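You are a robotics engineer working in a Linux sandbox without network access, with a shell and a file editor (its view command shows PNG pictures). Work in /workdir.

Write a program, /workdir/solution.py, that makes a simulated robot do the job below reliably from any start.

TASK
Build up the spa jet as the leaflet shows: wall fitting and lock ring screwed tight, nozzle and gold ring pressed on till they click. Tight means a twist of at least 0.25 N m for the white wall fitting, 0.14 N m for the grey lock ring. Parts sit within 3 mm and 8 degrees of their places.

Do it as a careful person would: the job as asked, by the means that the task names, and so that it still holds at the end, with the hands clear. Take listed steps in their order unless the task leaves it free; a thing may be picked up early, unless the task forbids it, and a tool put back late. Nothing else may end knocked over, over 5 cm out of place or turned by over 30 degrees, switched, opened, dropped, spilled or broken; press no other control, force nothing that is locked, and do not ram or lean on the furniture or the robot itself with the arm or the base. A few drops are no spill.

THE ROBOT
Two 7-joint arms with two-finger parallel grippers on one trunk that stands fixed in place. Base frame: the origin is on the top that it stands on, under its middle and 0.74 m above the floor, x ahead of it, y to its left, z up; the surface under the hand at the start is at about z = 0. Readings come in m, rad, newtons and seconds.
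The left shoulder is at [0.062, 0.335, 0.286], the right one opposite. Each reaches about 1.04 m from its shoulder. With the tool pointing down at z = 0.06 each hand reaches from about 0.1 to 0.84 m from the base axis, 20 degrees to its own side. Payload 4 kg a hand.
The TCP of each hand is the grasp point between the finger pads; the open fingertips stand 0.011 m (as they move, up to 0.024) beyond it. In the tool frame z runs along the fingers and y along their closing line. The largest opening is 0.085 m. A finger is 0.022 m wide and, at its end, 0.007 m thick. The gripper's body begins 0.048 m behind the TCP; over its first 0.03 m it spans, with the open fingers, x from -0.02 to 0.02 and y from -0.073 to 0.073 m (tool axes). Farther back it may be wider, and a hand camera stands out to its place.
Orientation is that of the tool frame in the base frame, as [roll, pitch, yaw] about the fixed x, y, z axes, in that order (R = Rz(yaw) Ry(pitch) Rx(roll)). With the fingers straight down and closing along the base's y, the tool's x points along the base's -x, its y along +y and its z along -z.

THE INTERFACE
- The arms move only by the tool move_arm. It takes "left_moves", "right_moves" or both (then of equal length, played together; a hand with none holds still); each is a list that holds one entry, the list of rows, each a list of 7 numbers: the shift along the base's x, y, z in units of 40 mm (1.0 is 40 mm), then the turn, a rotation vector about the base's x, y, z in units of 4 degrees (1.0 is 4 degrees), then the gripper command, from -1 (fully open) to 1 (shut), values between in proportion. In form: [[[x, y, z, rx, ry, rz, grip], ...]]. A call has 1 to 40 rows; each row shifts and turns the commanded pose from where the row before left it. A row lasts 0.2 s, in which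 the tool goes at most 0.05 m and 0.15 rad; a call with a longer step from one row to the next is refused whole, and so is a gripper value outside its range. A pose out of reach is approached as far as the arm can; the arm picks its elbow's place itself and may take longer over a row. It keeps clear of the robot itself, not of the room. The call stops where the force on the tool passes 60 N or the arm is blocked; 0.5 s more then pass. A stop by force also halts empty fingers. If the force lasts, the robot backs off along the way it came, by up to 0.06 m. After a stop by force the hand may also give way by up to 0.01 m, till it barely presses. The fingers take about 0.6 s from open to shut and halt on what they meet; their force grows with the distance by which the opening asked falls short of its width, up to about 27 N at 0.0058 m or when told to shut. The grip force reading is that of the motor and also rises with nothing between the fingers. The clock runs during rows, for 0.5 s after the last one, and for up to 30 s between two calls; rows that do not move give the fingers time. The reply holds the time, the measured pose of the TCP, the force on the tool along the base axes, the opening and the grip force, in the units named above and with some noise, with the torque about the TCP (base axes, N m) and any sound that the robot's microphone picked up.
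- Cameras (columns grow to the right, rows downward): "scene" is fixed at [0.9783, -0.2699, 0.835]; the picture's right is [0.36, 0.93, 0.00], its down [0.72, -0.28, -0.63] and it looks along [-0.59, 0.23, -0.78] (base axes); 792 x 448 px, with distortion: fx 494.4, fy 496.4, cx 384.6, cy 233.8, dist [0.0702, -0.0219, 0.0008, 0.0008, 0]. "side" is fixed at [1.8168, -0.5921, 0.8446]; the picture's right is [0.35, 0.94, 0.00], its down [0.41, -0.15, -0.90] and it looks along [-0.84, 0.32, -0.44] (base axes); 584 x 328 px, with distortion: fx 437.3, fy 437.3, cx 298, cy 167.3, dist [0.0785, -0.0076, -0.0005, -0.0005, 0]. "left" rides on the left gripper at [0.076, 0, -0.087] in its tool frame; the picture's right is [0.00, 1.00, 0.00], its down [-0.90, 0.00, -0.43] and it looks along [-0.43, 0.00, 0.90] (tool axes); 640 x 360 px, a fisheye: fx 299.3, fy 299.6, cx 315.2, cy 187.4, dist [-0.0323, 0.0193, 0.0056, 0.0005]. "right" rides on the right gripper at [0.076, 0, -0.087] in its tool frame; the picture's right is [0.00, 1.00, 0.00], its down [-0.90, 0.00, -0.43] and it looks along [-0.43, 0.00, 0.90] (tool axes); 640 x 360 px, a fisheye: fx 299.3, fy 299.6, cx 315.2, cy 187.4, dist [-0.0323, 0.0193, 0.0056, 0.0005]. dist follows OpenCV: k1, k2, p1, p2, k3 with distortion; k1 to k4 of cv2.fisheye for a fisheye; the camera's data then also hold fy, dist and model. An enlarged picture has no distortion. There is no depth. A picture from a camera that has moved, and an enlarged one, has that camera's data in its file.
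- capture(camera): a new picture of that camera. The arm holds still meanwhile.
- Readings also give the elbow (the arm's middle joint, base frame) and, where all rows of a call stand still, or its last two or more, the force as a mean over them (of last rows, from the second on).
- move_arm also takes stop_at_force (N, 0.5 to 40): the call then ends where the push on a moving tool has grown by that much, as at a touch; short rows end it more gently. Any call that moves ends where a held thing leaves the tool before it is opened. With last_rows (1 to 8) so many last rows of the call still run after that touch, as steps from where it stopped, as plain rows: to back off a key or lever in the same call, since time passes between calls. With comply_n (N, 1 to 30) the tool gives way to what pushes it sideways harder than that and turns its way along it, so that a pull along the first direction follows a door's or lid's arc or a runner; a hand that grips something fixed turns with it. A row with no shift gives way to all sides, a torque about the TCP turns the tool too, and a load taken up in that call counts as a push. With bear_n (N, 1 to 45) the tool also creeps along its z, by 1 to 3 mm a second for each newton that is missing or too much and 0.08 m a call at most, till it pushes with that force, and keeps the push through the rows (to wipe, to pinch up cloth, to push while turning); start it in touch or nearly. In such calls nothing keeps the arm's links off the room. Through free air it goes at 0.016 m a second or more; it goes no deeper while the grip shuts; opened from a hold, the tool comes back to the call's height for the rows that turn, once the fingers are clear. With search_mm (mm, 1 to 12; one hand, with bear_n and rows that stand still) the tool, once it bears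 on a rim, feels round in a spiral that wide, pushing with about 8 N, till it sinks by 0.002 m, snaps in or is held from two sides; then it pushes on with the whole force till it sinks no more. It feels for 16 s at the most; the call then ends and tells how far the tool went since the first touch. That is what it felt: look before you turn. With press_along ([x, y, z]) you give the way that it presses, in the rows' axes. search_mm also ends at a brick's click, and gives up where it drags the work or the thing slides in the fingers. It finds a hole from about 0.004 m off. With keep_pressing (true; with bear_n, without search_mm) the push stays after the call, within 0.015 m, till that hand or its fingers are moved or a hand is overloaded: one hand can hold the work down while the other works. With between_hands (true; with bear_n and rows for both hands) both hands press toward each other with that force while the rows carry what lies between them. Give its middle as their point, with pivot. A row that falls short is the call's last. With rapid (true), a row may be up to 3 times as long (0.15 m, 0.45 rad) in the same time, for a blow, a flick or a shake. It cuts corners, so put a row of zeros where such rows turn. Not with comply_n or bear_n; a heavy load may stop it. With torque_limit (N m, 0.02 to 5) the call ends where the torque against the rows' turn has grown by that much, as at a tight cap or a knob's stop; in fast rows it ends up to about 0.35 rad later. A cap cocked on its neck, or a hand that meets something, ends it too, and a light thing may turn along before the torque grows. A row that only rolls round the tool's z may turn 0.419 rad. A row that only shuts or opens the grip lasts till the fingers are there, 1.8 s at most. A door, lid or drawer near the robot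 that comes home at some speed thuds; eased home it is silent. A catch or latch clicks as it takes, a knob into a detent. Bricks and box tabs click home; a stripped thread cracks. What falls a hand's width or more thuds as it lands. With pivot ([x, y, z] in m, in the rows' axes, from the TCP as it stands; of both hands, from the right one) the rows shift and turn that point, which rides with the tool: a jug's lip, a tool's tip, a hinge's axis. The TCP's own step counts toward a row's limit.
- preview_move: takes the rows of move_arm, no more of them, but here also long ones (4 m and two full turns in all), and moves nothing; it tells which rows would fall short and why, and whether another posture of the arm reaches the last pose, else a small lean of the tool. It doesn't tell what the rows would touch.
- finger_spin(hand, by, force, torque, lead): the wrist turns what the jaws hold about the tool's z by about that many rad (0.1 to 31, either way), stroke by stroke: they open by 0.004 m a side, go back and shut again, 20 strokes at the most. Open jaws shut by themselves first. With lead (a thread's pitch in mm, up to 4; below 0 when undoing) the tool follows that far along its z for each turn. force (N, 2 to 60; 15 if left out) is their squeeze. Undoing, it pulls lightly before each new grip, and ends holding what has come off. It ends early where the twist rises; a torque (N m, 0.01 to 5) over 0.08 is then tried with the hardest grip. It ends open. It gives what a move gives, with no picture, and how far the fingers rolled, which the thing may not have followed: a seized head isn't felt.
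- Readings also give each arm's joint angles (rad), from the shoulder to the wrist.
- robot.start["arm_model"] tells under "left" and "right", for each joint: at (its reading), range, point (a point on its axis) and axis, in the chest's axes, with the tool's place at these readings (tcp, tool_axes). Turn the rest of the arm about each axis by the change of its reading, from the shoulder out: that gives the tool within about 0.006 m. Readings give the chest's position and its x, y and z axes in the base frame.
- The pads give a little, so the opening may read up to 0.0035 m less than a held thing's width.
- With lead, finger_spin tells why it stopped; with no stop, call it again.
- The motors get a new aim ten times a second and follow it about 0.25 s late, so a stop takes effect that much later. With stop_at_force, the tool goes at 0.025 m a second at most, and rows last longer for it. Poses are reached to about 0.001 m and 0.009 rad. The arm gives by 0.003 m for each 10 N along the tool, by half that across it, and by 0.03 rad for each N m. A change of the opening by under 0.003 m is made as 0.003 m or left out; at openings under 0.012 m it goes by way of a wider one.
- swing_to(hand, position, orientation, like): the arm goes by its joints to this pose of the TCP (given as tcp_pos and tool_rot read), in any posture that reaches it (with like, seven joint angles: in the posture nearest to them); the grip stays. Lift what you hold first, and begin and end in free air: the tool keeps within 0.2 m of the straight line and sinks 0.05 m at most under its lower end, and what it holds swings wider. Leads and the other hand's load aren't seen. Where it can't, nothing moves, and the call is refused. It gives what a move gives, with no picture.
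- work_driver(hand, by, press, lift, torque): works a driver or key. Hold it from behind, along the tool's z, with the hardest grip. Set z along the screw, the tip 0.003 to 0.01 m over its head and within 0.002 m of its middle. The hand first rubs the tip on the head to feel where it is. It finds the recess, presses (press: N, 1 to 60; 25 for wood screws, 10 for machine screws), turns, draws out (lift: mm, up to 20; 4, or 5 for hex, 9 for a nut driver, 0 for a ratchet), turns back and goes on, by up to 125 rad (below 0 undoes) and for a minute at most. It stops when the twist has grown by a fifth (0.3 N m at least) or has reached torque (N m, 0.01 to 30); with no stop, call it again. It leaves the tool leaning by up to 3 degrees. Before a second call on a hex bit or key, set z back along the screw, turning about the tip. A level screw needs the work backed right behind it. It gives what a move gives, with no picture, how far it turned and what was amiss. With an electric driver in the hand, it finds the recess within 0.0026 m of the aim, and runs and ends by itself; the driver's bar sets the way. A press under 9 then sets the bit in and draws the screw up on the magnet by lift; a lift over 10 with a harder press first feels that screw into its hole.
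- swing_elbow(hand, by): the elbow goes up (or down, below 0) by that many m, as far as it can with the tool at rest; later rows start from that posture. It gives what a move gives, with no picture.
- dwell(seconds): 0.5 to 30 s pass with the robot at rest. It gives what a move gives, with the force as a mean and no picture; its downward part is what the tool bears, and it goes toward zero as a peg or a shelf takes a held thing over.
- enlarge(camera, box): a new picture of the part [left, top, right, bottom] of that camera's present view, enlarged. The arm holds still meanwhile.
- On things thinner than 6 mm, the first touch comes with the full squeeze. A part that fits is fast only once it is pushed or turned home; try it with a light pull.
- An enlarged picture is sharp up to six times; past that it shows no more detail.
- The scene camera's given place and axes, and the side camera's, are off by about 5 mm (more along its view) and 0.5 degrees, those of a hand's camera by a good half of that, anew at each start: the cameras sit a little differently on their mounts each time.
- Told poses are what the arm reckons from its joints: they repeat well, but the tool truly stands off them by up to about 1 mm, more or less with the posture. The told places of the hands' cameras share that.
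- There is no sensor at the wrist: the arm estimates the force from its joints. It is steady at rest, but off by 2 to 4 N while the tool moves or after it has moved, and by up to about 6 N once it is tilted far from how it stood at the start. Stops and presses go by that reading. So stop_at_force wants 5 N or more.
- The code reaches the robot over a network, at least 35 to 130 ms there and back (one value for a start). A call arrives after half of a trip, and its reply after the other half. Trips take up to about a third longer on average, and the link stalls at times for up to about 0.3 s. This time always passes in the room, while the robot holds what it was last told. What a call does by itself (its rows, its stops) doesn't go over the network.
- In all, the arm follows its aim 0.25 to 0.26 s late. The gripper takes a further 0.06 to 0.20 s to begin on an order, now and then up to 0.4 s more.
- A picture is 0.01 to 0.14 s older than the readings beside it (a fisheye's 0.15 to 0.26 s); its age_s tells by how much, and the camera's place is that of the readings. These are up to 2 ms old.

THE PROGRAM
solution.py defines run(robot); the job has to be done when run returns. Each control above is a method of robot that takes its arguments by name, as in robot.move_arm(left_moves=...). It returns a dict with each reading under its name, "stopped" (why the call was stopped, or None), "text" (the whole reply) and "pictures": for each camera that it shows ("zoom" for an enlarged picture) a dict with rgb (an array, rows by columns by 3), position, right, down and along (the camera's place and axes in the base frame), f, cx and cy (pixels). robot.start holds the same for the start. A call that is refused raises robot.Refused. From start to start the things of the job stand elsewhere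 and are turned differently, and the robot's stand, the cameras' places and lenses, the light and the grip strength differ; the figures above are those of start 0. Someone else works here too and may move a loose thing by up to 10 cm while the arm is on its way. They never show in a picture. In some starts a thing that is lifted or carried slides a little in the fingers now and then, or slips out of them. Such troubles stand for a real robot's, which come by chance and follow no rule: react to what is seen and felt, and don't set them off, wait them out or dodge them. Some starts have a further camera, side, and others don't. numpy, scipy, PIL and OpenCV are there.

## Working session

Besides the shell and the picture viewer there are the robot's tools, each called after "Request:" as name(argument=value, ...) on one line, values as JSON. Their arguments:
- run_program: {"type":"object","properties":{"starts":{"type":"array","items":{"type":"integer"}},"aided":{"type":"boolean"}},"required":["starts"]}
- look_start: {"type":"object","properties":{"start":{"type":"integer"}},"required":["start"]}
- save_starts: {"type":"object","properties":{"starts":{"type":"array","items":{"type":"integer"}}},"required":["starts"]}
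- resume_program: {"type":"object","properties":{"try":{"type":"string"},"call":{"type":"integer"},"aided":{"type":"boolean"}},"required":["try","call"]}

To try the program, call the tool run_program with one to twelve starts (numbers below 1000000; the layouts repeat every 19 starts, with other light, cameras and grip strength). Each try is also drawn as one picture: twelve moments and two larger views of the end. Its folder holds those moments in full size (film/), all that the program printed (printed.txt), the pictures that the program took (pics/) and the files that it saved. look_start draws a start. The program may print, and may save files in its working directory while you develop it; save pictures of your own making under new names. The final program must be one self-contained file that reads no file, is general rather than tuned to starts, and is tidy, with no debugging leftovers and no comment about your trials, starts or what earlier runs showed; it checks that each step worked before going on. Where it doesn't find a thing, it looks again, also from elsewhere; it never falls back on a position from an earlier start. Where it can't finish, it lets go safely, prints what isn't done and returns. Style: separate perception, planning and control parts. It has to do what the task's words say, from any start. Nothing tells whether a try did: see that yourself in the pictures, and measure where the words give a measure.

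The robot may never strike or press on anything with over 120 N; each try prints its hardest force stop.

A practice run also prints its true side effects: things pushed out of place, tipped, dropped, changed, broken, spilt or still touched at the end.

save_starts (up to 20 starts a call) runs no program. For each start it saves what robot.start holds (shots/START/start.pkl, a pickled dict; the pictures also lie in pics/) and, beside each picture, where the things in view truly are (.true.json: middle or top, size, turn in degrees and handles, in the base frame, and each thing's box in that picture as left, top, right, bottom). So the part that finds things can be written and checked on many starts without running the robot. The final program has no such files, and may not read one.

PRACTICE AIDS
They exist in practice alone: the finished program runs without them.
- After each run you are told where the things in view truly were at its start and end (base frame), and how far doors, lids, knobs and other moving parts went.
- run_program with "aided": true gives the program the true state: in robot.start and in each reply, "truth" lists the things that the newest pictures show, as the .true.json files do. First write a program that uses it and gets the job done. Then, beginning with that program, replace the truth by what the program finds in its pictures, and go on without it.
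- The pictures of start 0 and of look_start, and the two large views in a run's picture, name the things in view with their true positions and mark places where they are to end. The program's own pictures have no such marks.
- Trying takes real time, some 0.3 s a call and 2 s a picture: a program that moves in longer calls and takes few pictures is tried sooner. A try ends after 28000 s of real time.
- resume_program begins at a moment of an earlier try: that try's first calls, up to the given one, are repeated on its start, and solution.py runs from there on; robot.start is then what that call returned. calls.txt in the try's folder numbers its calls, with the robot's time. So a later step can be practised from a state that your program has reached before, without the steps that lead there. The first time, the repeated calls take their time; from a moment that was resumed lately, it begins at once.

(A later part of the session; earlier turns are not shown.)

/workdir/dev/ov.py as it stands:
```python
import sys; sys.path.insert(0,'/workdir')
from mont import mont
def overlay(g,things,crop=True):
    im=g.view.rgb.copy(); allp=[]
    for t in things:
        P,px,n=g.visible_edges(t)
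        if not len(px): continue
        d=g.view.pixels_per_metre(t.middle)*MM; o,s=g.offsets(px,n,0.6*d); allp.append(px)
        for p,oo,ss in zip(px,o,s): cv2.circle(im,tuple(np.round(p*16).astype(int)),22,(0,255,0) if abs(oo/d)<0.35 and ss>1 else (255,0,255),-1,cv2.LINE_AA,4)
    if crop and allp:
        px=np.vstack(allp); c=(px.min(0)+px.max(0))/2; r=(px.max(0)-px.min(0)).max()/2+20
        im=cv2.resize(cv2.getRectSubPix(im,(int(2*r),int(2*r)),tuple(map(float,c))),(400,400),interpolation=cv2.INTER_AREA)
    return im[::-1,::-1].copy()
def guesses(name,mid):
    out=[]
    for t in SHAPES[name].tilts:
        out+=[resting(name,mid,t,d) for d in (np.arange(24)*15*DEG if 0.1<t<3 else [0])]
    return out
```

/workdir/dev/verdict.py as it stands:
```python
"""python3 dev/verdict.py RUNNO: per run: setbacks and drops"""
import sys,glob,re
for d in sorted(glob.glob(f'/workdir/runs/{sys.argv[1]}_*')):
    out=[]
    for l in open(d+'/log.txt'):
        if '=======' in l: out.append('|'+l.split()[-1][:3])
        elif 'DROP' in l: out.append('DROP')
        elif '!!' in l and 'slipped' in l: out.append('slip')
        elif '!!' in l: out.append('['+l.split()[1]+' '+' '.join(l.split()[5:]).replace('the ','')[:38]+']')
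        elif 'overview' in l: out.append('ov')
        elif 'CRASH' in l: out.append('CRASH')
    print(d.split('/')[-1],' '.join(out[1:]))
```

Request:
run_program(starts=[101,102,103,104,105,106], aided=true)

```text
start 101: the program ran to its end; ended at 449 s after 186 calls; force stops 0; side effects: none; picture: runs/041_start101/film.png
truly, at the start (base frame, m): black gasket middle [0.293, 0.298, 0.011], turned -114.0 degrees; red ball seat middle [0.376, -0.085, 0.009], turned -76.0 degrees; silver eyeball middle [0.154, 0.29, 0.021], turned 2.0 degrees; blue nozzle middle [0.383, -0.015, 0.009], turned -141.0 degrees; white wall fitting middle [0.394, 0.097, 0.018], turned 153.0 degrees; grey lock ring middle [0.166, -0.004, 0.015], turned 144.0 degrees; gold face ring middle [0.252, -0.339, 0.009], turned 2.0 degrees; spa jet leaflet middle [0.585, 0.031, 0.133], turned -79.0 degrees; gasket rest middle [0.293, 0.298, 0.004], turned -114.0 degrees; jet parts block middle [0.284, 0.19, 0.008], turned -90.0 degrees
truly, at the end (base frame, m): black gasket middle [0.293, 0.298, 0.011], turned -114.0 degrees; red ball seat middle [0.376, -0.085, 0.009], turned -76.0 degrees; silver eyeball middle [0.154, 0.29, 0.021], turned 2.0 degrees; blue nozzle middle [0.393, 0.096, 0.017], turned 118.0 degrees; white wall fitting middle [0.394, 0.097, 0.018], turned 153.0 degrees; grey lock ring middle [0.166, -0.004, 0.015], turned 144.0 degrees; gold face ring middle [0.252, -0.339, 0.009], turned 2.0 degrees
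Setback: the nozzle slipped out of the fingers
Giving up: the nozzle is not to be found
Not done: nozzle, gasket, fitting, seat, eyeball, lock, gold

start 102: the program ran to its end; ended at 821 s after 476 calls; force stops 0; side effects: none; picture: runs/041_start102/film.png
truly, at the start (base frame, m): black gasket middle [0.188, 0.25, 0.011], turned -96.0 degrees; red ball seat middle [0.417, -0.184, 0.009], turned -149.0 degrees; silver eyeball middle [0.232, 0.022, 0.021], turned -128.0 degrees; blue nozzle middle [0.409, 0.209, 0.009], turned -102.0 degrees; white wall fitting middle [0.589, 0.252, 0.018], turned 167.0 degrees; grey lock ring middle [0.452, 0.019, 0.015], turned 127.0 degrees; gold face ring middle [0.187, -0.216, 0.009], turned 126.0 degrees; spa jet leaflet middle [0.628, -0.106, 0.133], turned -92.0 degrees; jet parts block middle [0.334, 0.14, 0.008], turned -90.0 degrees; gasket rest middle [0.188, 0.25, 0.004], turned -96.0 degrees
truly, at the end (base frame, m): black gasket middle [0.334, -0.051, 0.087], turned -109.0 degrees; red ball seat middle [0.334, -0.05, 0.104], turned -113.0 degrees; silver eyeball middle [0.334, -0.05, 0.122], turned -142.0 degrees; blue nozzle middle [0.334, -0.05, 0.073], turned 42.0 degrees; white wall fitting middle [0.334, -0.05, 0.091], turned 118.0 degrees; grey lock ring middle [0.334, -0.05, 0.112], turned 108.0 degrees; gold face ring middle [0.334, -0.05, 0.124], turned 123.0 degrees
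Setback: the nozzle slipped out of the fingers
Setback: the gasket slipped out of the fingers
Setback: the fitting slipped out of the fingers
Setback: the seat slipped out of the fingers
Setback: the eyeball slipped out of the fingers
Setback: the lock slipped out of the fingers
The spa jet is built up.

start 103: the program ran to its end; ended at 1807 s after 808 calls; force stops 0; side effects: none; picture: runs/041_start103/film.png
truly, at the start (base frame, m): black gasket middle [0.219, 0.198, 0.011], turned -117.0 degrees; red ball seat middle [0.418, -0.084, 0.009], turned -172.0 degrees; silver eyeball middle [0.386, 0.051, 0.021], turned 7.0 degrees; blue nozzle middle [0.377, -0.216, 0.009], turned -151.0 degrees; white wall fitting middle [0.438, 0.227, 0.018], turned -151.0 degrees; grey lock ring middle [0.347, -0.322, 0.015], turned 88.0 degrees; gold face ring middle [0.211, -0.257, 0.009], turned 93.0 degrees; spa jet leaflet middle [0.582, -0.115, 0.133], turned -82.0 degrees; jet parts block middle [0.284, 0.09, 0.008], turned -90.0 degrees; gasket rest middle [0.219, 0.198, 0.004], turned -117.0 degrees
truly, at the end (base frame, m): black gasket middle [0.283, -0.037, 0.033], turned -66.0 degrees; red ball seat middle [0.418, -0.084, 0.009], turned -172.0 degrees; silver eyeball middle [0.386, 0.051, 0.021], turned 7.0 degrees; blue nozzle middle [0.284, -0.1, 0.073], turned -112.0 degrees; white wall fitting middle [0.438, 0.227, 0.018], turned -151.0 degrees; grey lock ring middle [0.347, -0.322, 0.015], turned 88.0 degrees; gold face ring middle [0.211, -0.257, 0.009], turned 93.0 degrees
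Setback: the nozzle slipped out of the fingers
Setback: the gasket slipped out of the fingers
Setback: the fingers can't get at the gasket
Setback: the fingers can't get at the gasket
Setback: there is no safe route
Setback: the fingers can't get at the gasket
Giving up: the gasket is not to be found
Not done: gasket, fitting, seat, eyeball, lock, gold

start 104: the program ran to its end; ended at 1161 s after 629 calls; force stops 0; side effects: none; picture: runs/041_start104/film.png
truly, at the start (base frame, m): black gasket middle [0.157, -0.123, 0.011], turned 23.0 degrees; red ball seat middle [0.825, -0.123, 0.009], turned 10.0 degrees; silver eyeball middle [0.229, -0.12, 0.012], turned -109.0 degrees; blue nozzle middle [0.332, -0.017, 0.009], turned 160.0 degrees; white wall fitting middle [0.326, -0.161, 0.018], turned -47.0 degrees; grey lock ring middle [0.522, -0.189, 0.015], turned -79.0 degrees; gold face ring middle [0.681, -0.073, 0.009], turned 143.0 degrees; spa jet leaflet middle [0.414, 0.239, 0.133], turned 5.0 degrees; jet parts block middle [0.26, -0.016, 0.008], turned 0.0 degrees
truly, at the end (base frame, m): black gasket middle [0.45, -0.016, 0.087], turned 50.0 degrees; red ball seat middle [0.45, -0.016, 0.104], turned 24.0 degrees; silver eyeball middle [0.45, -0.016, 0.122], turned -157.0 degrees; blue nozzle middle [0.45, -0.016, 0.072], turned 39.0 degrees; white wall fitting middle [0.45, -0.016, 0.091], turned -51.0 degrees; grey lock ring middle [0.45, -0.016, 0.112], turned -68.0 degrees; gold face ring middle [0.45, -0.016, 0.124], turned 139.0 degrees
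Setback: the nozzle slipped out of the fingers
Setback: the nozzle has been moved
Setback: the nozzle has been moved
Setback: the gasket slipped out of the fingers
Setback: the fitting slipped out of the fingers
Setback: the fitting does not sit in its place
Setback: the seat slipped out of the fingers
Setback: the eyeball slipped out of the fingers
Setback: the lock slipped out of the fingers
Setback: the gold slipped out of the fingers
The spa jet is built up.

start 105: the program ran to its end; ended at 406 s after 194 calls; force stops 0; side effects: none; picture: runs/041_start105/film.png
truly, at the start (base frame, m): black gasket middle [0.268, 0.174, 0.011], turned -82.0 degrees; red ball seat middle [0.31, -0.324, 0.009], turned 36.0 degrees; silver eyeball middle [0.228, 0.172, 0.021], turned 76.0 degrees; blue nozzle middle [0.188, 0.118, 0.009], turned 29.0 degrees; white wall fitting middle [0.37, 0.147, 0.018], turned -58.0 degrees; grey lock ring middle [0.453, -0.218, 0.015], turned 8.0 degrees; gold face ring middle [0.211, -0.108, 0.009], turned -108.0 degrees; jet parts block middle [0.334, 0.04, 0.008], turned -90.0 degrees; spa jet leaflet middle [0.633, -0.098, 0.133], turned -97.0 degrees; gasket rest middle [0.268, 0.174, 0.004], turned -82.0 degrees
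truly, at the end (base frame, m): black gasket middle [0.267, 0.128, 0.008], turned -70.0 degrees; red ball seat middle [0.31, -0.324, 0.009], turned 36.0 degrees; silver eyeball middle [0.227, 0.173, 0.021], turned 77.0 degrees; blue nozzle middle [0.334, -0.15, 0.072], turned -23.0 degrees; white wall fitting middle [0.37, 0.147, 0.018], turned -58.0 degrees; grey lock ring middle [0.453, -0.218, 0.015], turned 8.0 degrees; gold face ring middle [0.211, -0.108, 0.009], turned -108.0 degrees
Setback: the nozzle slipped out of the fingers
Setback: the gasket slipped out of the fingers
Setback: the fingers can't get at the gasket
Setback: the fingers can't get at the gasket
Setback: there is no safe route
Setback: the fingers can't get at the gasket
Setback: the fingers can't get at the gasket
Setback: there is no safe route
Setback: the fingers can't get at the gasket
Setback: the fingers can't get at the gasket
Setback: there is no safe route
Setback: the fingers can't get at the gasket
Setback: the fingers can't get at the gasket
Giving up: the fingers can't get at the gasket
Not done: gasket, fitting, seat, eyeball, lock, gold

start 106: the program ran to its end; ended at 590 s after 244 calls; force stops 0; side effects: none; picture: runs/041_start106/film.png
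truly, at the start (base frame, m): black gasket middle [0.263, -0.063, 0.011], turned -3.0 degrees; red ball seat middle [0.519, 0.076, 0.009], turned 106.0 degrees; silver eyeball middle [0.395, -0.126, 0.021], turned 38.0 degrees; blue nozzle middle [0.672, -0.113, 0.009], turned -66.0 degrees; white wall fitting middle [0.48, -0.176, 0.018], turned -89.0 degrees; grey lock ring middle [0.621, -0.195, 0.015], turned 8.0 degrees; gold face ring middle [0.662, 0.073, 0.009], turned 60.0 degrees; spa jet leaflet middle [0.5, 0.251, 0.133], turned 5.0 degrees; jet parts block middle [0.41, -0.016, 0.008], turned 0.0 degrees; gasket rest middle [0.263, -0.063, 0.004], turned -3.0 degrees
truly, at the end (base frame, m): black gasket middle [0.263, -0.063, 0.011], turned -3.0 degrees; red ball seat middle [0.519, 0.076, 0.009], turned 106.0 degrees; silver eyeball middle [0.395, -0.126, 0.021], turned 38.0 degrees; blue nozzle middle [0.599, -0.016, 0.072], turned -97.0 degrees; white wall fitting middle [0.48, -0.176, 0.018], turned -89.0 degrees; grey lock ring middle [0.621, -0.195, 0.015], turned 8.0 degrees; gold face ring middle [0.662, 0.073, 0.009], turned 60.0 degrees
Setback: the nozzle slipped out of the fingers
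Giving up: the nozzle is not to be found
Not done: nozzle, gasket, fitting, seat, eyeball, lock, gold
```

```bash
cd /workdir && python3 dev/verdict.py 041; echo; grep -n "DROP" -A14 runs/041_start106/log.txt | cut -c1-210 | head -40
```

```text
041_start101 |noz DROP slip |noz ov ov ov [#185 nozzle is not to be found]
041_start102 |noz DROP slip |noz |gas DROP slip |gas |fit DROP slip |fit |sea DROP slip |sea |eye DROP slip |eye |loc DROP slip |loc |gol
041_start103 |noz DROP slip |noz |gas DROP slip |gas ov [#256 fingers can't get at gasket] |gas ov [#353 fingers can't get at gasket] |gas ov [#456 there is no safe route] |gas ov [#535 fingers can't get at gasket] |gas ov ov ov [#807 gasket is not to be found]
041_start104 |noz DROP slip |noz [#72 nozzle has been moved] |noz [#84 nozzle has been moved] |noz |gas DROP slip |gas |fit DROP slip |fit ov [#319 fitting does not sit in its place] |fit |sea DROP slip |sea |eye DROP slip |eye |loc DROP slip |loc |gol DROP slip |gol
041_start105 |noz DROP slip |noz ov |gas DROP slip |gas [#149 fingers can't get at gasket] |gas [#153 fingers can't get at gasket] |gas [#161 there is no safe route] |gas [#165 fingers can't get at gasket] |gas [#169 fingers can't get at gasket] |gas [#173 there is no safe route] |gas [#177 fingers can't get at gasket] |gas [#181 fingers can't get at gasket] |gas [#185 there is no safe route] |gas [#189 fingers can't get at gasket] |gas [#193 fingers can't get at gasket]
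041_start106 |noz DROP slip |noz ov ov ov [#243 nozzle is not to be found]

21: 129.7 #76 #### DROP nozzle [599.4 -16.3 156.7] body [599.9 -16.5]
22- 131.6 #78   !! check_hold Trouble the nozzle slipped out of the fingers
23- 131.6 #78 add =========== nozzle
24- 135.4 #81    choose7 g18/17 nozzle foot[600.6 -17.1 56.4] tilt1.9 err[1.1 -0.8 1.3] ttilt89 q0.56 moved [0.7 -0.6 1.4]
25- 135.4 #81    measure g18/18 nozzle foot[598.9 -15.6 52.8] tilt18.4 err[-3.8 4.3 -3.1] ttilt89 q0.65
26- 135.4 #81   look_on_body right None
27- 157.4 #91   overview 5
28- 166.9 #92   hover left [612.0 -19.8] 0.075 yaw150 lean0
29- 173.8 #94   hover left [543.9 11.6] 0.075 yaw0 lean0
30- 180.8 #96   hover left [679.4 -31.9] 0.075 yaw150 lean-15
31- 192.8 #99   hover right [544.9 1.5] 0.075 yaw-30 lean0
32- 195.6 #101   hover right [678.3 -54.0] 0.075 yaw0 lean0
33- 198.0 #103   hover right [649.0 -7.8] 0.075 yaw-0 lean-0
34- 200.1 #105   hover right [604.8 -23.0] 0.075 yaw-0 lean-0
35- 202.3 #107   hover right [646.5 -17.2] 0.075 yaw0 lean-0
```

```bash
cd /workdir && grep -n "DROP gasket" -A30 runs/041_start105/log.txt | cut -c1-200 | head -50; echo; grep -n "DROP gasket" -A30 runs/041_start103/log.txt | cut -c1-200 | head -50
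```

```text
52: 236.9 #141 #### DROP gasket [277.9 85.3 132.5] body [334.2 -150.0]
53- 238.8 #143   !! check_hold Trouble the gasket slipped out of the fingers
54- 238.8 #143 add =========== gasket
55- 242.5 #145   hover right [289.8 65.7] 0.075 yaw-150 lean-0
56- 244.6 #147   hover right [270.8 127.7] 0.075 yaw-150 lean-0
57- 244.6 #149    measure g28/30 gasket foot[267.5 126.9 7.7] tilt0.0 err[0.5 -1.1 2.2] ttilt10 q0.43
58- 244.6 #149    measure g28/31 gasket foot[265.5 126.9 0.3] tilt0.0 err[-1.5 -1.1 -5.2] ttilt10 q0.34
59- 244.6 #149    measure g28/32 gasket foot[267.5 127.7 5.3] tilt10.5 err[0.4 -0.7 -0.2] ttilt10 q0.91
60- 244.6 #149   !! pick OutOfReach the fingers can't get at the gasket
61- 253.9 #150 add =========== gasket
62- 260.1 #151   hover right [267.4 127.3] 0.075 yaw180 lean-0
63- 260.1 #153    measure g29/33 gasket foot[267.6 126.8 7.9] tilt0.0 err[0.6 -1.2 2.4] ttilt10 q0.52
64- 260.1 #153    measure g29/34 gasket foot[265.5 127.8 0.2] tilt0.0 err[-1.5 -0.2 -5.3] ttilt10 q0.47
65- 260.1 #153    measure g29/35 gasket foot[267.3 127.5 5.3] tilt10.5 err[0.2 -0.9 -0.2] ttilt10 q0.90
66- 260.1 #153   !! pick OutOfReach the fingers can't get at the gasket
67- 268.9 #154 unwind right [ 1.7 -0.7  0.6  1.7  1.6  1.2 -1. ]
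68- 276.7 #158   unwind right True [-0.1 -0.2 -0.4  1.6  1.1  0.8 -1.2]
69- 276.7 #158 add =========== gasket
70- 282.9 #159   hover right [267.2 127.1] 0.075 yaw150 lean0
71- 282.9 #161    measure g30/36 gasket foot[267.9 126.7 7.7] tilt0.0 err[0.9 -1.3 2.2] ttilt10 q0.52
72- 282.9 #161    measure g30/37 gasket foot[266.2 127.6 -0.0] tilt0.0 err[-0.8 -0.4 -5.5] ttilt10 q0.55
73- 282.9 #161    measure g30/38 gasket foot[267.5 127.7 5.1] tilt10.4 err[0.4 -0.7 -0.5] ttilt10 q0.97
74- 282.9 #161   !! add OutOfReach there is no safe route
75- 292.2 #162 add =========== gasket
76- 298.0 #163   hover right [267.4 127.3] 0.075 yaw150 lean-0
77- 298.0 #165    measure g31/39 gasket foot[268.1 126.9 7.8] tilt0.0 err[1.1 -1.1 2.3] ttilt10 q0.51
78- 298.0 #165    measure g31/40 gasket foot[266.2 127.6 -0.0] tilt0.0 err[-0.8 -0.4 -5.5] ttilt10 q0.57
79- 298.0 #165    measure g31/41 gasket foot[267.5 127.7 4.9] tilt10.4 err[0.4 -0.8 -0.6] ttilt10 q0.97
80- 298.0 #165   !! pick OutOfReach the fingers can't get at the gasket
81- 306.5 #166 add =========== gasket
82- 312.3 #167   hover right [267.4 127.2] 0.075 yaw150 lean0

57: 231.6 #149 #### DROP gasket [284.9 -101.3 130.7] body [285.4 -99.6]
58- 233.4 #151   !! check_hold Trouble the gasket slipped out of the fingers
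59- 233.4 #151 add =========== gasket
60- 236.7 #154    choose7 g32/35 gasket foot[284.9 -99.5 82.9] tilt2.0 err[2.0 -62.5 52.4] ttilt40 q0.59 moved [-0.5 0.1 -1.2]
61- 236.7 #154    measure g32/36 gasket foot[285.5 -99.4 78.9] tilt0.4 err[2.4 -62.4 48.4] ttilt40 q0.88
62- 236.7 #154   look_on_body right None
63- 260.6 #165   overview 5
64- 273.0 #167   hover right [380.0 -333.5] 0.075 yaw-60 lean0
65- 273.0 #169    measure g33/37 gasket foot[407.1 -332.7 0.1] tilt0.0 err[124.1 -295.7 -30.4] ttilt40 q0.38
66- 273.0 #169    measure g33/38 gasket foot[347.1 -306.9 65.2] tilt55.7 err[64.2 -267.8 33.6] ttilt40 q0.58
67- 282.8 #170   hover right [390.7 -331.0] 0.075 yaw120 lean-0
68- 285.3 #172   hover right [377.2 -361.5] 0.075 yaw120 lean0
69- 285.3 #174    measure g34/39 gasket foot[368.6 -343.5 -0.1] tilt0.0 err[85.6 -306.5 -30.6] ttilt40 q0.40
70- 285.3 #174    measure g34/40 gasket foot[376.1 -367.8 67.2] tilt57.9 err[91.6 -332.2 35.5] ttilt40 q0.51
71- 290.5 #175   hover right [364.2 -368.5] 0.075 yaw120 lean-0
72- 292.8 #177   hover right [384.2 -342.5] 0.075 yaw120 lean0
73- 292.8 #179    measure g35/41 gasket foot[372.1 -342.9 0.0] tilt0.0 err[89.1 -305.9 -30.5] ttilt40 q0.34
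74- 292.8 #179    measure g35/42 gasket foot[379.5 -361.4 68.2] tilt58.7 err[94.9 -325.8 36.5] ttilt40 q0.50
75- 298.6 #180   hover right [312.0 -318.5] 0.075 yaw120 lean0
76- 301.1 #182   hover right [390.7 -315.5] 0.075 yaw120 lean-0
77- 303.3 #184   hover right [377.7 -352.5] 0.075 yaw120 lean-0
78- 303.3 #186    measure g36/43 gasket foot[365.4 -340.0 0.0] tilt0.0 err[82.4 -303.0 -30.5] ttilt40 q0.34
79- 303.3 #186    measure g36/44 gasket foot[377.9 -363.4 67.4] tilt59.2 err[93.9 -328.2 35.7] ttilt40 q0.54
80- 312.4 #187   hover right [386.7 -342.0] 0.075 yaw-60 lean0
81- 312.4 #189    measure g37/45 gasket foot[382.4 -320.6 0.2] tilt0.0 err[99.4 -283.6 -30.3] ttilt40 q0.38
82- 312.4 #189    measure g37/46 gasket foot[353.5 -308.8 65.5] tilt58.3 err[71.4 -269.8 33.8] ttilt40 q0.54
83- 317.0 #190   hover right [389.9 -329.0] 0.075 yaw-60 lean0
84- 317.0 #192    measure g38/47 gasket foot[405.8 -334.1 0.1] tilt0.0 err[122.8 -297.1 -30.4] ttilt40 q0.33
85- 317.0 #192    measure g38/48 gasket foot[353.1 -310.8 49.9] tilt56.8 err[70.8 -271.9 18.3] ttilt40 q0.52
86- 322.1 #193   hover right [342.5 -274.5] 0.075 yaw-60 lean-0
87- 324.6 #195   hover right [395.1 -337.4] 0.075 yaw-60 lean-0
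```

```bash
cd /workdir && cat dev/show.py; python3 dev/show.py runs/041_start106 v/a.png 17 18 2>&1 | tail -3; python3 dev/show.py runs/041_start105 v/b.png 32 2>&1 | tail -3; ls runs/041_start105 runs/041_start105/pics | head -80
```

```text
"""python3 dev/show.py RUN out.png fit... : overlays of saved fits"""
import sys,pickle,glob
sys.path.insert(0,'/workdir')
exec(''.join(open(f).read() for f in sorted(glob.glob('/workdir/src/[a-z]_*.py'))))
exec(open('/workdir/dev/ov.py').read())
def load_fit(run,i):
    F=pickle.load(open(f'{run}/fits.pkl','rb'))[i]
    rgb=cv2.imread(f"{run}/g/{F['id']}.jpg")[...,::-1].copy()
    v=View(dict(rgb=rgb,position=F['eye'],right=F['axes'][:,0],down=F['axes'][:,1],along=F['axes'][:,2],f=F['focal'][0],fy=F['focal'][1],cx=F['centre'][0],cy=F['centre'][1]))
    return Gauge(v,Jaws(*F['jaws']),[Thing(*o) for o in F['others']]),Thing(*F['thing']),F
if __name__=='__main__':
    run=glob.glob(f'/workdir/runs/{sys.argv[1]}*')[0]; ims=[];labs=[]
    for a in sys.argv[3:]:
        full=a.endswith('f'); i=int(a.rstrip('f')); g,t,F=load_fit(run,i); im=overlay(g,[t],not full)
        if full: im=cv2.resize(im,None,fx=400/max(im.shape),fy=400/max(im.shape),interpolation=cv2.INTER_AREA)
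        ims.append(im); labs.append(f"{i} {t.name} q{F['q']:.2f} t{F['t']}")
    mont(ims,sys.argv[2],min(4,len(ims)),1.0,labs)
    run=glob.glob(f'/workdir/runs/{sys.argv[1]}*')[0]; ims=[];labs=[]
        ~~~~~~~~~~~~~~~~~~~~~~~~~~~~~~~~~~~~~~~~~~^^^
IndexError: list index out of range
    run=glob.glob(f'/workdir/runs/{sys.argv[1]}*')[0]; ims=[];labs=[]
        ~~~~~~~~~~~~~~~~~~~~~~~~~~~~~~~~~~~~~~~~~~^^^
IndexError: list index out of range
runs/041_start105:
calls.txt
film
film.png
fits.pkl
g
log.txt
pics
printed.txt
solution.py

runs/041_start105/pics:
000_left.json
000_left.png
000_right.json
000_right.png
000_scene.json
000_scene.png
000_side.json
000_side.png
004_right.json
004_right.png
006_right.json
006_right.png
010_left.json
010_left.png
014_left.json
014_left.png
018_zoom.json
018_zoom.png
019_left.json
019_left.png
022_zoom.json
022_zoom.png
023_left.json
023_left.png
025_zoom.json
025_zoom.png
026_left.json
026_left.png
029_zoom.json
029_zoom.png
030_left.json
030_left.png
040_zoom.json
040_zoom.png
041_right.json
041_right.png
043_zoom.json
043_zoom.png
044_right.json
044_right.png
047_zoom.json
047_zoom.png
048_right.json
048_right.png
051_zoom.json
051_zoom.png
052_right.json
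052_right.png
054_right.json
054_right.png
055_zoom.json
055_zoom.png
059_zoom.json
059_zoom.png
063_zoom.json
063_zoom.png
066_zoom.json
066_zoom.png
074_zoom.json
074_zoom.png
077_right.json
077_right.png
079_right.json
079_right.png
083_left.json
083_left.png
086_left.json
086_left.png
```

```bash
cd /workdir && cat src/c_perception.py | head -300
```

```text
# ======================================================================================
# Perception
# ======================================================================================

# Each kind of surface as the logarithm of red/green, blue/green and green, less the green table's.
PALETTE = [(TABLE, 0, 0, 0), (TABLE, 0, 0, -0.5), (RED, 0.82, -0.05, -0.7), (BLUE, -0.18, 0.45, -0.3),
           (GOLD, 0.24, -0.27, 0), (GOLD, 0.12, -0.36, -0.3), (WOOD, 0.33, -0.15, 0), (WOOD, 0.38, -0.17, -0.5),
           (WHITE, 0.17, 0.09, 0.2), (WHITE, 0.18, 0.08, -0.1), (GREY, 0.14, 0.145, -0.05), (GREY, 0.14, 0.13, -0.45),
           (BLACK, 0.15, 0.1, -0.95)]


class View:
    """A picture and its camera. The mount corrects the camera's told place: a shift and a turn in its own axes."""

    def __init__(self, picture, mount=np.zeros(6)):
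        told = np.column_stack([picture[key] for key in ("right", "down", "along")])
        self.eye, self.axes = np.array(picture["position"]) + told @ mount[:3], told @ turn(mount[3:])
        self.rgb = picture["rgb"]
        self.size = np.array(self.rgb.shape[1::-1])
        self.focal = np.array([picture["f"], picture.get("fy", picture["f"])])
        self.centre = np.array([picture["cx"], picture["cy"]])
        self.fisheye = picture.get("model") == "fisheye"
        self.dist = picture.get("dist", np.zeros(4))
        self.kinds = None

    def project(self, points):
        local = (points - self.eye) @ self.axes
        across = np.maximum(np.hypot(local[..., 0], local[..., 1]), 1e-9)
        angle = np.arctan2(across, local[..., 2])
        plain = angle if self.fisheye else np.tan(np.minimum(angle, 1.0))
        terms = self.dist[:4] if self.fisheye else self.dist[:2]
        radius = plain * np.polyval([*terms[::-1], 1], np.minimum(plain, 1.15) ** 2)
        radius = np.where(angle < (1.5 if self.fisheye else 1.0), radius, 10.0)
        return self.centre + self.focal * local[..., :2] * (radius / across)[..., None]

    def shows(self, pixels, border=0):
        return ((pixels >= border) & (pixels <= self.size - 1 - border)).all(-1)

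    def pixels_per_metre(self, points):
        return self.focal[0] / np.linalg.norm(points - self.eye, axis=-1)

    def classify(self, robot_balls, jaws=None):
        """Tells the kind of surface at each pixel. What the robot covers counts as hidden."""
        light = np.log(cv2.GaussianBlur(self.rgb.astype(np.float32), (0, 0), 0.7) + 6)
        tints = np.dstack([light[..., 0] - light[..., 1], light[..., 2] - light[..., 1], 0.12 * light[..., 1]])
        green = (tints[..., 0] + tints[..., 1] < -0.18) & (light[..., 1] > 3.6)
        tints -= np.median(tints[green], axis=0) if green.mean() > 0.01 else np.float32([-0.17, -0.14, 0.6])
        palette = np.float32(PALETTE)[:, 1:] * np.float32([1, 1, 0.12])
        nearest = (2 * tints @ palette.T - (palette ** 2).sum(1)).argmax(2)
        self.kinds = np.uint8([entry[0] for entry in PALETTE])[nearest]
        darker = cv2.morphologyEx(light.max(2), cv2.MORPH_BLACKHAT, np.ones((9, 9), np.uint8))
        self.kinds[(darker > 0.28) & ~np.isin(self.kinds, (RED, BLUE))] = BLACK
        self.kinds[self.rgb.max(2) < 8] = HIDDEN
        for finger in jaws.fingers() if jaws else ():
            self.hide(finger)
        for ball in robot_balls:
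            distance = np.linalg.norm(ball[:3] - self.eye)
            if distance > 1.5 * ball[3]:
                self.hide(ball[:3] + ring(1.1 * ball[3], 0, 12) @ Thing("", ball[:3], unit(ball[:3] - self.eye)).axes.T)
        return self

    def copy(self):
        other = copy.copy(self)
        other.kinds = self.kinds.copy()
        return other

    def hide(self, points):
        pixels = self.project(points)
        pixels = pixels[np.abs(pixels).max(1) < 2500]
        if len(pixels) > 2:
            hull = cv2.convexHull(np.round(pixels).astype(np.int32))
            cv2.fillConvexPoly(self.kinds, hull, HIDDEN)
            cv2.polylines(self.kinds, [hull], True, HIDDEN, 3)

    def light_at(self, grid):
        """The logarithm of the colour at each point of a grid."""
        light = np.log(cv2.GaussianBlur(self.rgb.astype(np.float32), (0, 0), 0.8) + 15)
        return cv2.remap(light, np.float32(self.project(grid)), None, cv2.INTER_LINEAR, borderMode=cv2.BORDER_REPLICATE)

    def kind_at(self, points):
        pixels = self.project(points)
        columns, rows = np.moveaxis(np.clip(np.round(pixels).astype(int), 0, self.size - 1), -1, 0)
        return np.where(self.shows(pixels), self.kinds[rows, columns], HIDDEN)


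# ---- Finding things by their colours -------------------------------------------------

def placed(points, places):
    """Points of a thing's own frame as they stand at each of the places (x, y, yaw)."""
    x, y, yaw = np.atleast_2d(places).T[:, :, None]
    return np.stack(np.broadcast_arrays(x + points[:, 0] * np.cos(yaw) - points[:, 1] * np.sin(yaw),
                                        y + points[:, 0] * np.sin(yaw) + points[:, 1] * np.cos(yaw), points[:, 2]), -1)


def share_showing(views, points, kinds, unseen=0.0):
    """The share of the points (last axis) at which the views show one of the kinds; sharper views count more."""
    wanted = np.isin(np.arange(HIDDEN + 1), kinds)
    hits, weights = 0.0, 0.0
    for view in views:
        shown, weight = view.kind_at(points), view.pixels_per_metre(points[..., 0, :]) ** 2
        hits = hits + weight * wanted[shown].mean(-1)
        weights = weights + weight * (shown != HIDDEN).mean(-1)
    return (hits + 1e4 * unseen) / (weights + 1e4)


def agreement(views, places, pattern):
    """How well a pattern, a list of (points, kinds expected there), shows at each of the places."""
    scores = np.ones(len(places))
    for index, (points, kinds) in enumerate(pattern):
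        alive = scores > 0.12
        scores[~alive] = 0
        scores[alive] *= share_showing(views, placed(points, places[alive]), kinds, unseen=0.6 * bool(index))
    return scores


def polish(views, place, pattern, step, yaw_step):
    """The middle of the best places around a place, and their score."""
    offsets = np.arange(-4, 5)
    places = place + lattice(step * offsets, step * offsets, yaw_step * offsets if yaw_step else [0])
    scores = agreement(views, places, pattern)
    return places[scores >= 0.96 * scores.max()].mean(0), scores.max()


def all_but(*kinds):
    return [kind for kind in range(HIDDEN) if kind not in kinds]


def sides_of(half_length, half_width, height):
    """Points along the long sides of a box, and points along its ends."""
    along, across = np.linspace(-0.8, 0.8, 5), np.linspace(-0.6, 0.6, 3)
    return (lattice(along * half_length, [-half_width, half_width], [height]),
            lattice([-half_length, half_length], across * half_width, [height]))


def box_pattern(half_length, half_width, height, margin, inside):
    return ([(points, inside) for points in sides_of(half_length - margin, half_width - margin, height)]
            + [(points, all_but(WOOD)) for points in sides_of(half_length + margin, half_width + margin, height / 2)])


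def leaflet_face(across, heights):
    """Points in the plane of the leaflet's front face; the leaflet's own x points to its back."""
    points = lattice([0], across, heights)
    points[:, 0] = -0.096 + 0.57 * points[:, 2]
    return points


def leaflet_pattern(margin):
    along, heights = np.linspace(-0.19, 0.19, 8), [0.02, 0.05, 0.08, 0.11]
    paper = (WHITE, GREY)
    return [(leaflet_face(along, [margin]), paper), (lattice([-0.096 - margin], along, [0]), [TABLE]),
            (leaflet_face([margin - 0.21, 0.21 - margin], heights), paper),
            (leaflet_face([-margin - 0.21, 0.21 + margin], heights), [TABLE]),
            (leaflet_face(along[::2], [0.06, 0.14, 0.22]), all_but(TABLE))]


def find_table(views):
    """The table's extent, as its lowest and highest x and y."""
    steps = np.arange(-200, 320) * 0.005
    points = lattice(steps, steps, [0])[:, None]
    green = np.uint8(share_showing(views, points, [TABLE]) > 0.5).reshape(len(steps), -1)
    green = cv2.morphologyEx(green, cv2.MORPH_OPEN, np.ones((5, 5), np.uint8))
    _, patches, stats, _ = cv2.connectedComponentsWithStats(cv2.dilate(green, np.ones((25, 25), np.uint8)))
    if len(stats) < 2:
        return None
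    green[patches != 1 + stats[1:, cv2.CC_STAT_AREA].argmax()] = 0
    return np.array([steps[np.flatnonzero(green.sum(axis) >= 12)[[0, -1]]] for axis in (1, 0)]).T


def on_table(table, step, border=0.0):
    return lattice(*(np.arange(low + border, high - border, step) for low, high in table.T), [0.0])


def find_box(views, starts, yaws, patterns, step):
    """The best place for a thing of two patterns, a lenient one for the search and a close one; else None."""
    places = np.vstack([starts + [0, 0, yaw] for yaw in yaws])
    scores = agreement(views, places, patterns[0])
    if not scores.max(initial=0) > 0.12:
        return None
    place, _ = polish(views, places[scores.argmax()], patterns[0], step / 2, (yaws[1] - yaws[0]) / 3)
    closer, score = polish(views, place, patterns[1], step / 4, (yaws[1] - yaws[0]) / 6)
    return closer if score > 0.12 else place


def find_leaflet(views, table):
    starts = on_table(table, 0.02, border=0.07)
    starts = starts[share_showing(views, placed(ring(0.03, 0.05, 4), starts), [TABLE], unseen=0.0) < 0.4]
    return find_box(views, starts, np.arange(48) * 7.5 * DEG, [leaflet_pattern(0.018), leaflet_pattern(0.006)], 0.02)


def wall_behind(leaflet, table):
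    """The wall runs along the table's edge behind the leaflet."""
    direction = round(leaflet[2] / (math.pi / 2)) * math.pi / 2
    return np.array([*table[(table @ heading(direction)[:2]).argmax()], direction])


def hide_leaflet(views, leaflet):
    section = np.array([[-0.098, 0, 0], [0.098, 0, 0], [0.055, 0, 0.27]])
    corners = np.vstack([section + [0, across, 0] for across in np.linspace(-0.214, 0.214, 9)])
    outline = np.vstack([corners, (corners + np.roll(corners.reshape(-1, 3, 3), 1, 1).reshape(-1, 3)) / 2])
    for view in views:
        for first in range(0, 24, 3):
            strip = np.r_[first:first + 6, 27 + first:33 + first]
            view.hide(placed(outline[strip], leaflet)[0])


def in_the_open(scene, step):
    """Places on the table that are clear of its edges, the leaflet and the wall."""
    places = on_table(scene.table, step, border=0.03)
    return places[scene.room_to_walls(np.insert(places, 3, 0.0, axis=1)) > 0]


def find_body(views, starts):
    starts = starts[share_showing(views, placed(ring(0.024, FLANGE_HEIGHT, 8), starts), (WHITE, GREY)) > 0.6]
    length, width, height = BOARD
    patterns = [[(ring(0.029 - margin, FLANGE_HEIGHT, 12), (WHITE, GREY)),
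                 (lattice([margin - length, length - margin], [margin - width, -0.025, 0.025, width - margin], [height]),
                  (WOOD, GOLD)),
                 (lattice(np.linspace(-0.07, 0.07, 6), [margin - width, width - margin], [height]), all_but(TABLE)),
                 *[(points, all_but(WOOD)) for points in sides_of(length + margin, width + margin, height / 2)]]
                for margin in (0.008, 0.004)]
    place = find_box(views, starts, np.arange(18) * 10 * DEG, patterns, 0.008)
    if place is None:
        return None
    places = place + np.outer([0, 1], [0, 0, math.pi])
    air_pipe = lattice([-0.045, -0.038, 0.038, 0.045], AIR_PIPE_OFFSET + np.array([0, 0.005]), [0.052])
    return places[share_showing(views, placed(air_pipe, places), (WHITE, GREY)).argmax()]


def find_block(views, starts):
    starts = starts[share_showing(views, placed(ring(0.018, 0.015, 8), starts), (WOOD, GOLD)) > 0.7]
    patterns = [box_pattern(*BLOCK, margin, (WOOD, GOLD)) for margin in (0.008, 0.004)]
    return find_box(views, starts, np.arange(18) * 10 * DEG, patterns, 0.008)


def find_rest(views, gasket):
    """The wooden rest under a gasket, or None if the gasket lies on the table."""
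    starts = lattice(gasket.foot[0] + np.arange(-3, 4) * 0.004, gasket.foot[1] + np.arange(-3, 4) * 0.004, [0.0])
    patterns = [[(lattice([-0.04 + margin, -0.012, 0.012, 0.04 - margin], [margin - 0.018, 0.018 - margin], [0.008]), (WOOD, GOLD)),
                 *[(points, all_but(WOOD, GOLD)) for points in sides_of(0.04 + margin, 0.018 + margin, 0.006)]]
                for margin in (0.005, 0.002)]
    return find_box(views, starts, np.arange(18) * 10 * DEG, patterns, 0.004)


def part_pattern(name):
    shape = SHAPES[name]
    if name == "gasket":
        return [(ring(0.026, 0.011, 16), shape.colours), (ring(0.012, 0.006, 8), all_but(*shape.colours)),
                (ring(0.038, 0.006, 12), all_but(*shape.colours))]
    height = 0.009 if name == "nozzle" else 0.6 * shape.height
    inside = np.vstack([ring(share * shape.radius, height, 8) for share in (0.5, 0.8)])
    around = ring(math.hypot(shape.radius, shape.height / 2) + 0.008, height / 2, 16)
    alike = (WHITE, GREY, BLACK) if name in ("fitting", "lock") else shape.colours
    return [(inside, shape.colours), *2 * [(around, all_but(*alike))]]


def find_part(views, name, starts, count=3):
    """The places, best first, where the views show the colours of a part."""
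    pattern, found = part_pattern(name), []
    starts = starts[share_showing(views, placed(pattern[0][0][::4], starts), pattern[0][1]) > 0.2]
    scores = agreement(views, starts, pattern)
    for points, _ in (pattern[0], pattern[-1]):
        scores *= np.max([(view.kind_at(placed(points, starts)) != HIDDEN).mean(1) for view in views], axis=0) ** 2
    while len(found) < count and scores.max(initial=0) > 0.1:
        best = starts[scores.argmax()]
        found.append(polish(views, best, pattern, 0.0015, 0)[0])
        scores[np.linalg.norm(starts - best, axis=1) < 0.02 + SHAPES[name].radius] = 0
    return found


def hide_box(views, place, box, margin):
    corners = lattice(np.linspace(-1, 1, 3) * (box[0] + margin), np.array([-1, 1]) * (box[1] + margin), [0, box[2]])
    for view in views:
        view.hide(placed(corners, place)[0])


def hide_cylinder(views, centre, radius, top, bottom=0.0):
    for view in views:
        view.hide([*centre[:2], 0] + np.vstack([ring(radius, level, 12) for level in (bottom, top)]))


def hide_beyond_table(views, table):
    (left, near), (right, far) = table + [[0.02], [-0.02]]
    corners = np.array([[left, near, 0], [right, near, 0], [right, far, 0], [left, far, 0]])
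    rim = np.linspace(corners, np.roll(corners, -1, 0), 60, axis=1).reshape(-1, 3)
    for view in views:
        inside = cv2.fillPoly(np.zeros_like(view.kinds), [np.round(view.project(rim)).astype(np.int32)], 1)
        view.kinds[inside == 0] = HIDDEN


def sight(views, scene, name, starts):
    """The places where the views show a part, best first.

    What is known and might look like the part is covered; places on the wooden supports come last.
    """
    views = [view.copy() for view in views]
    if scene.leaflet is not None:
        hide_leaflet(views, scene.leaflet)
    hide_beyond_table(views, scene.table)
```

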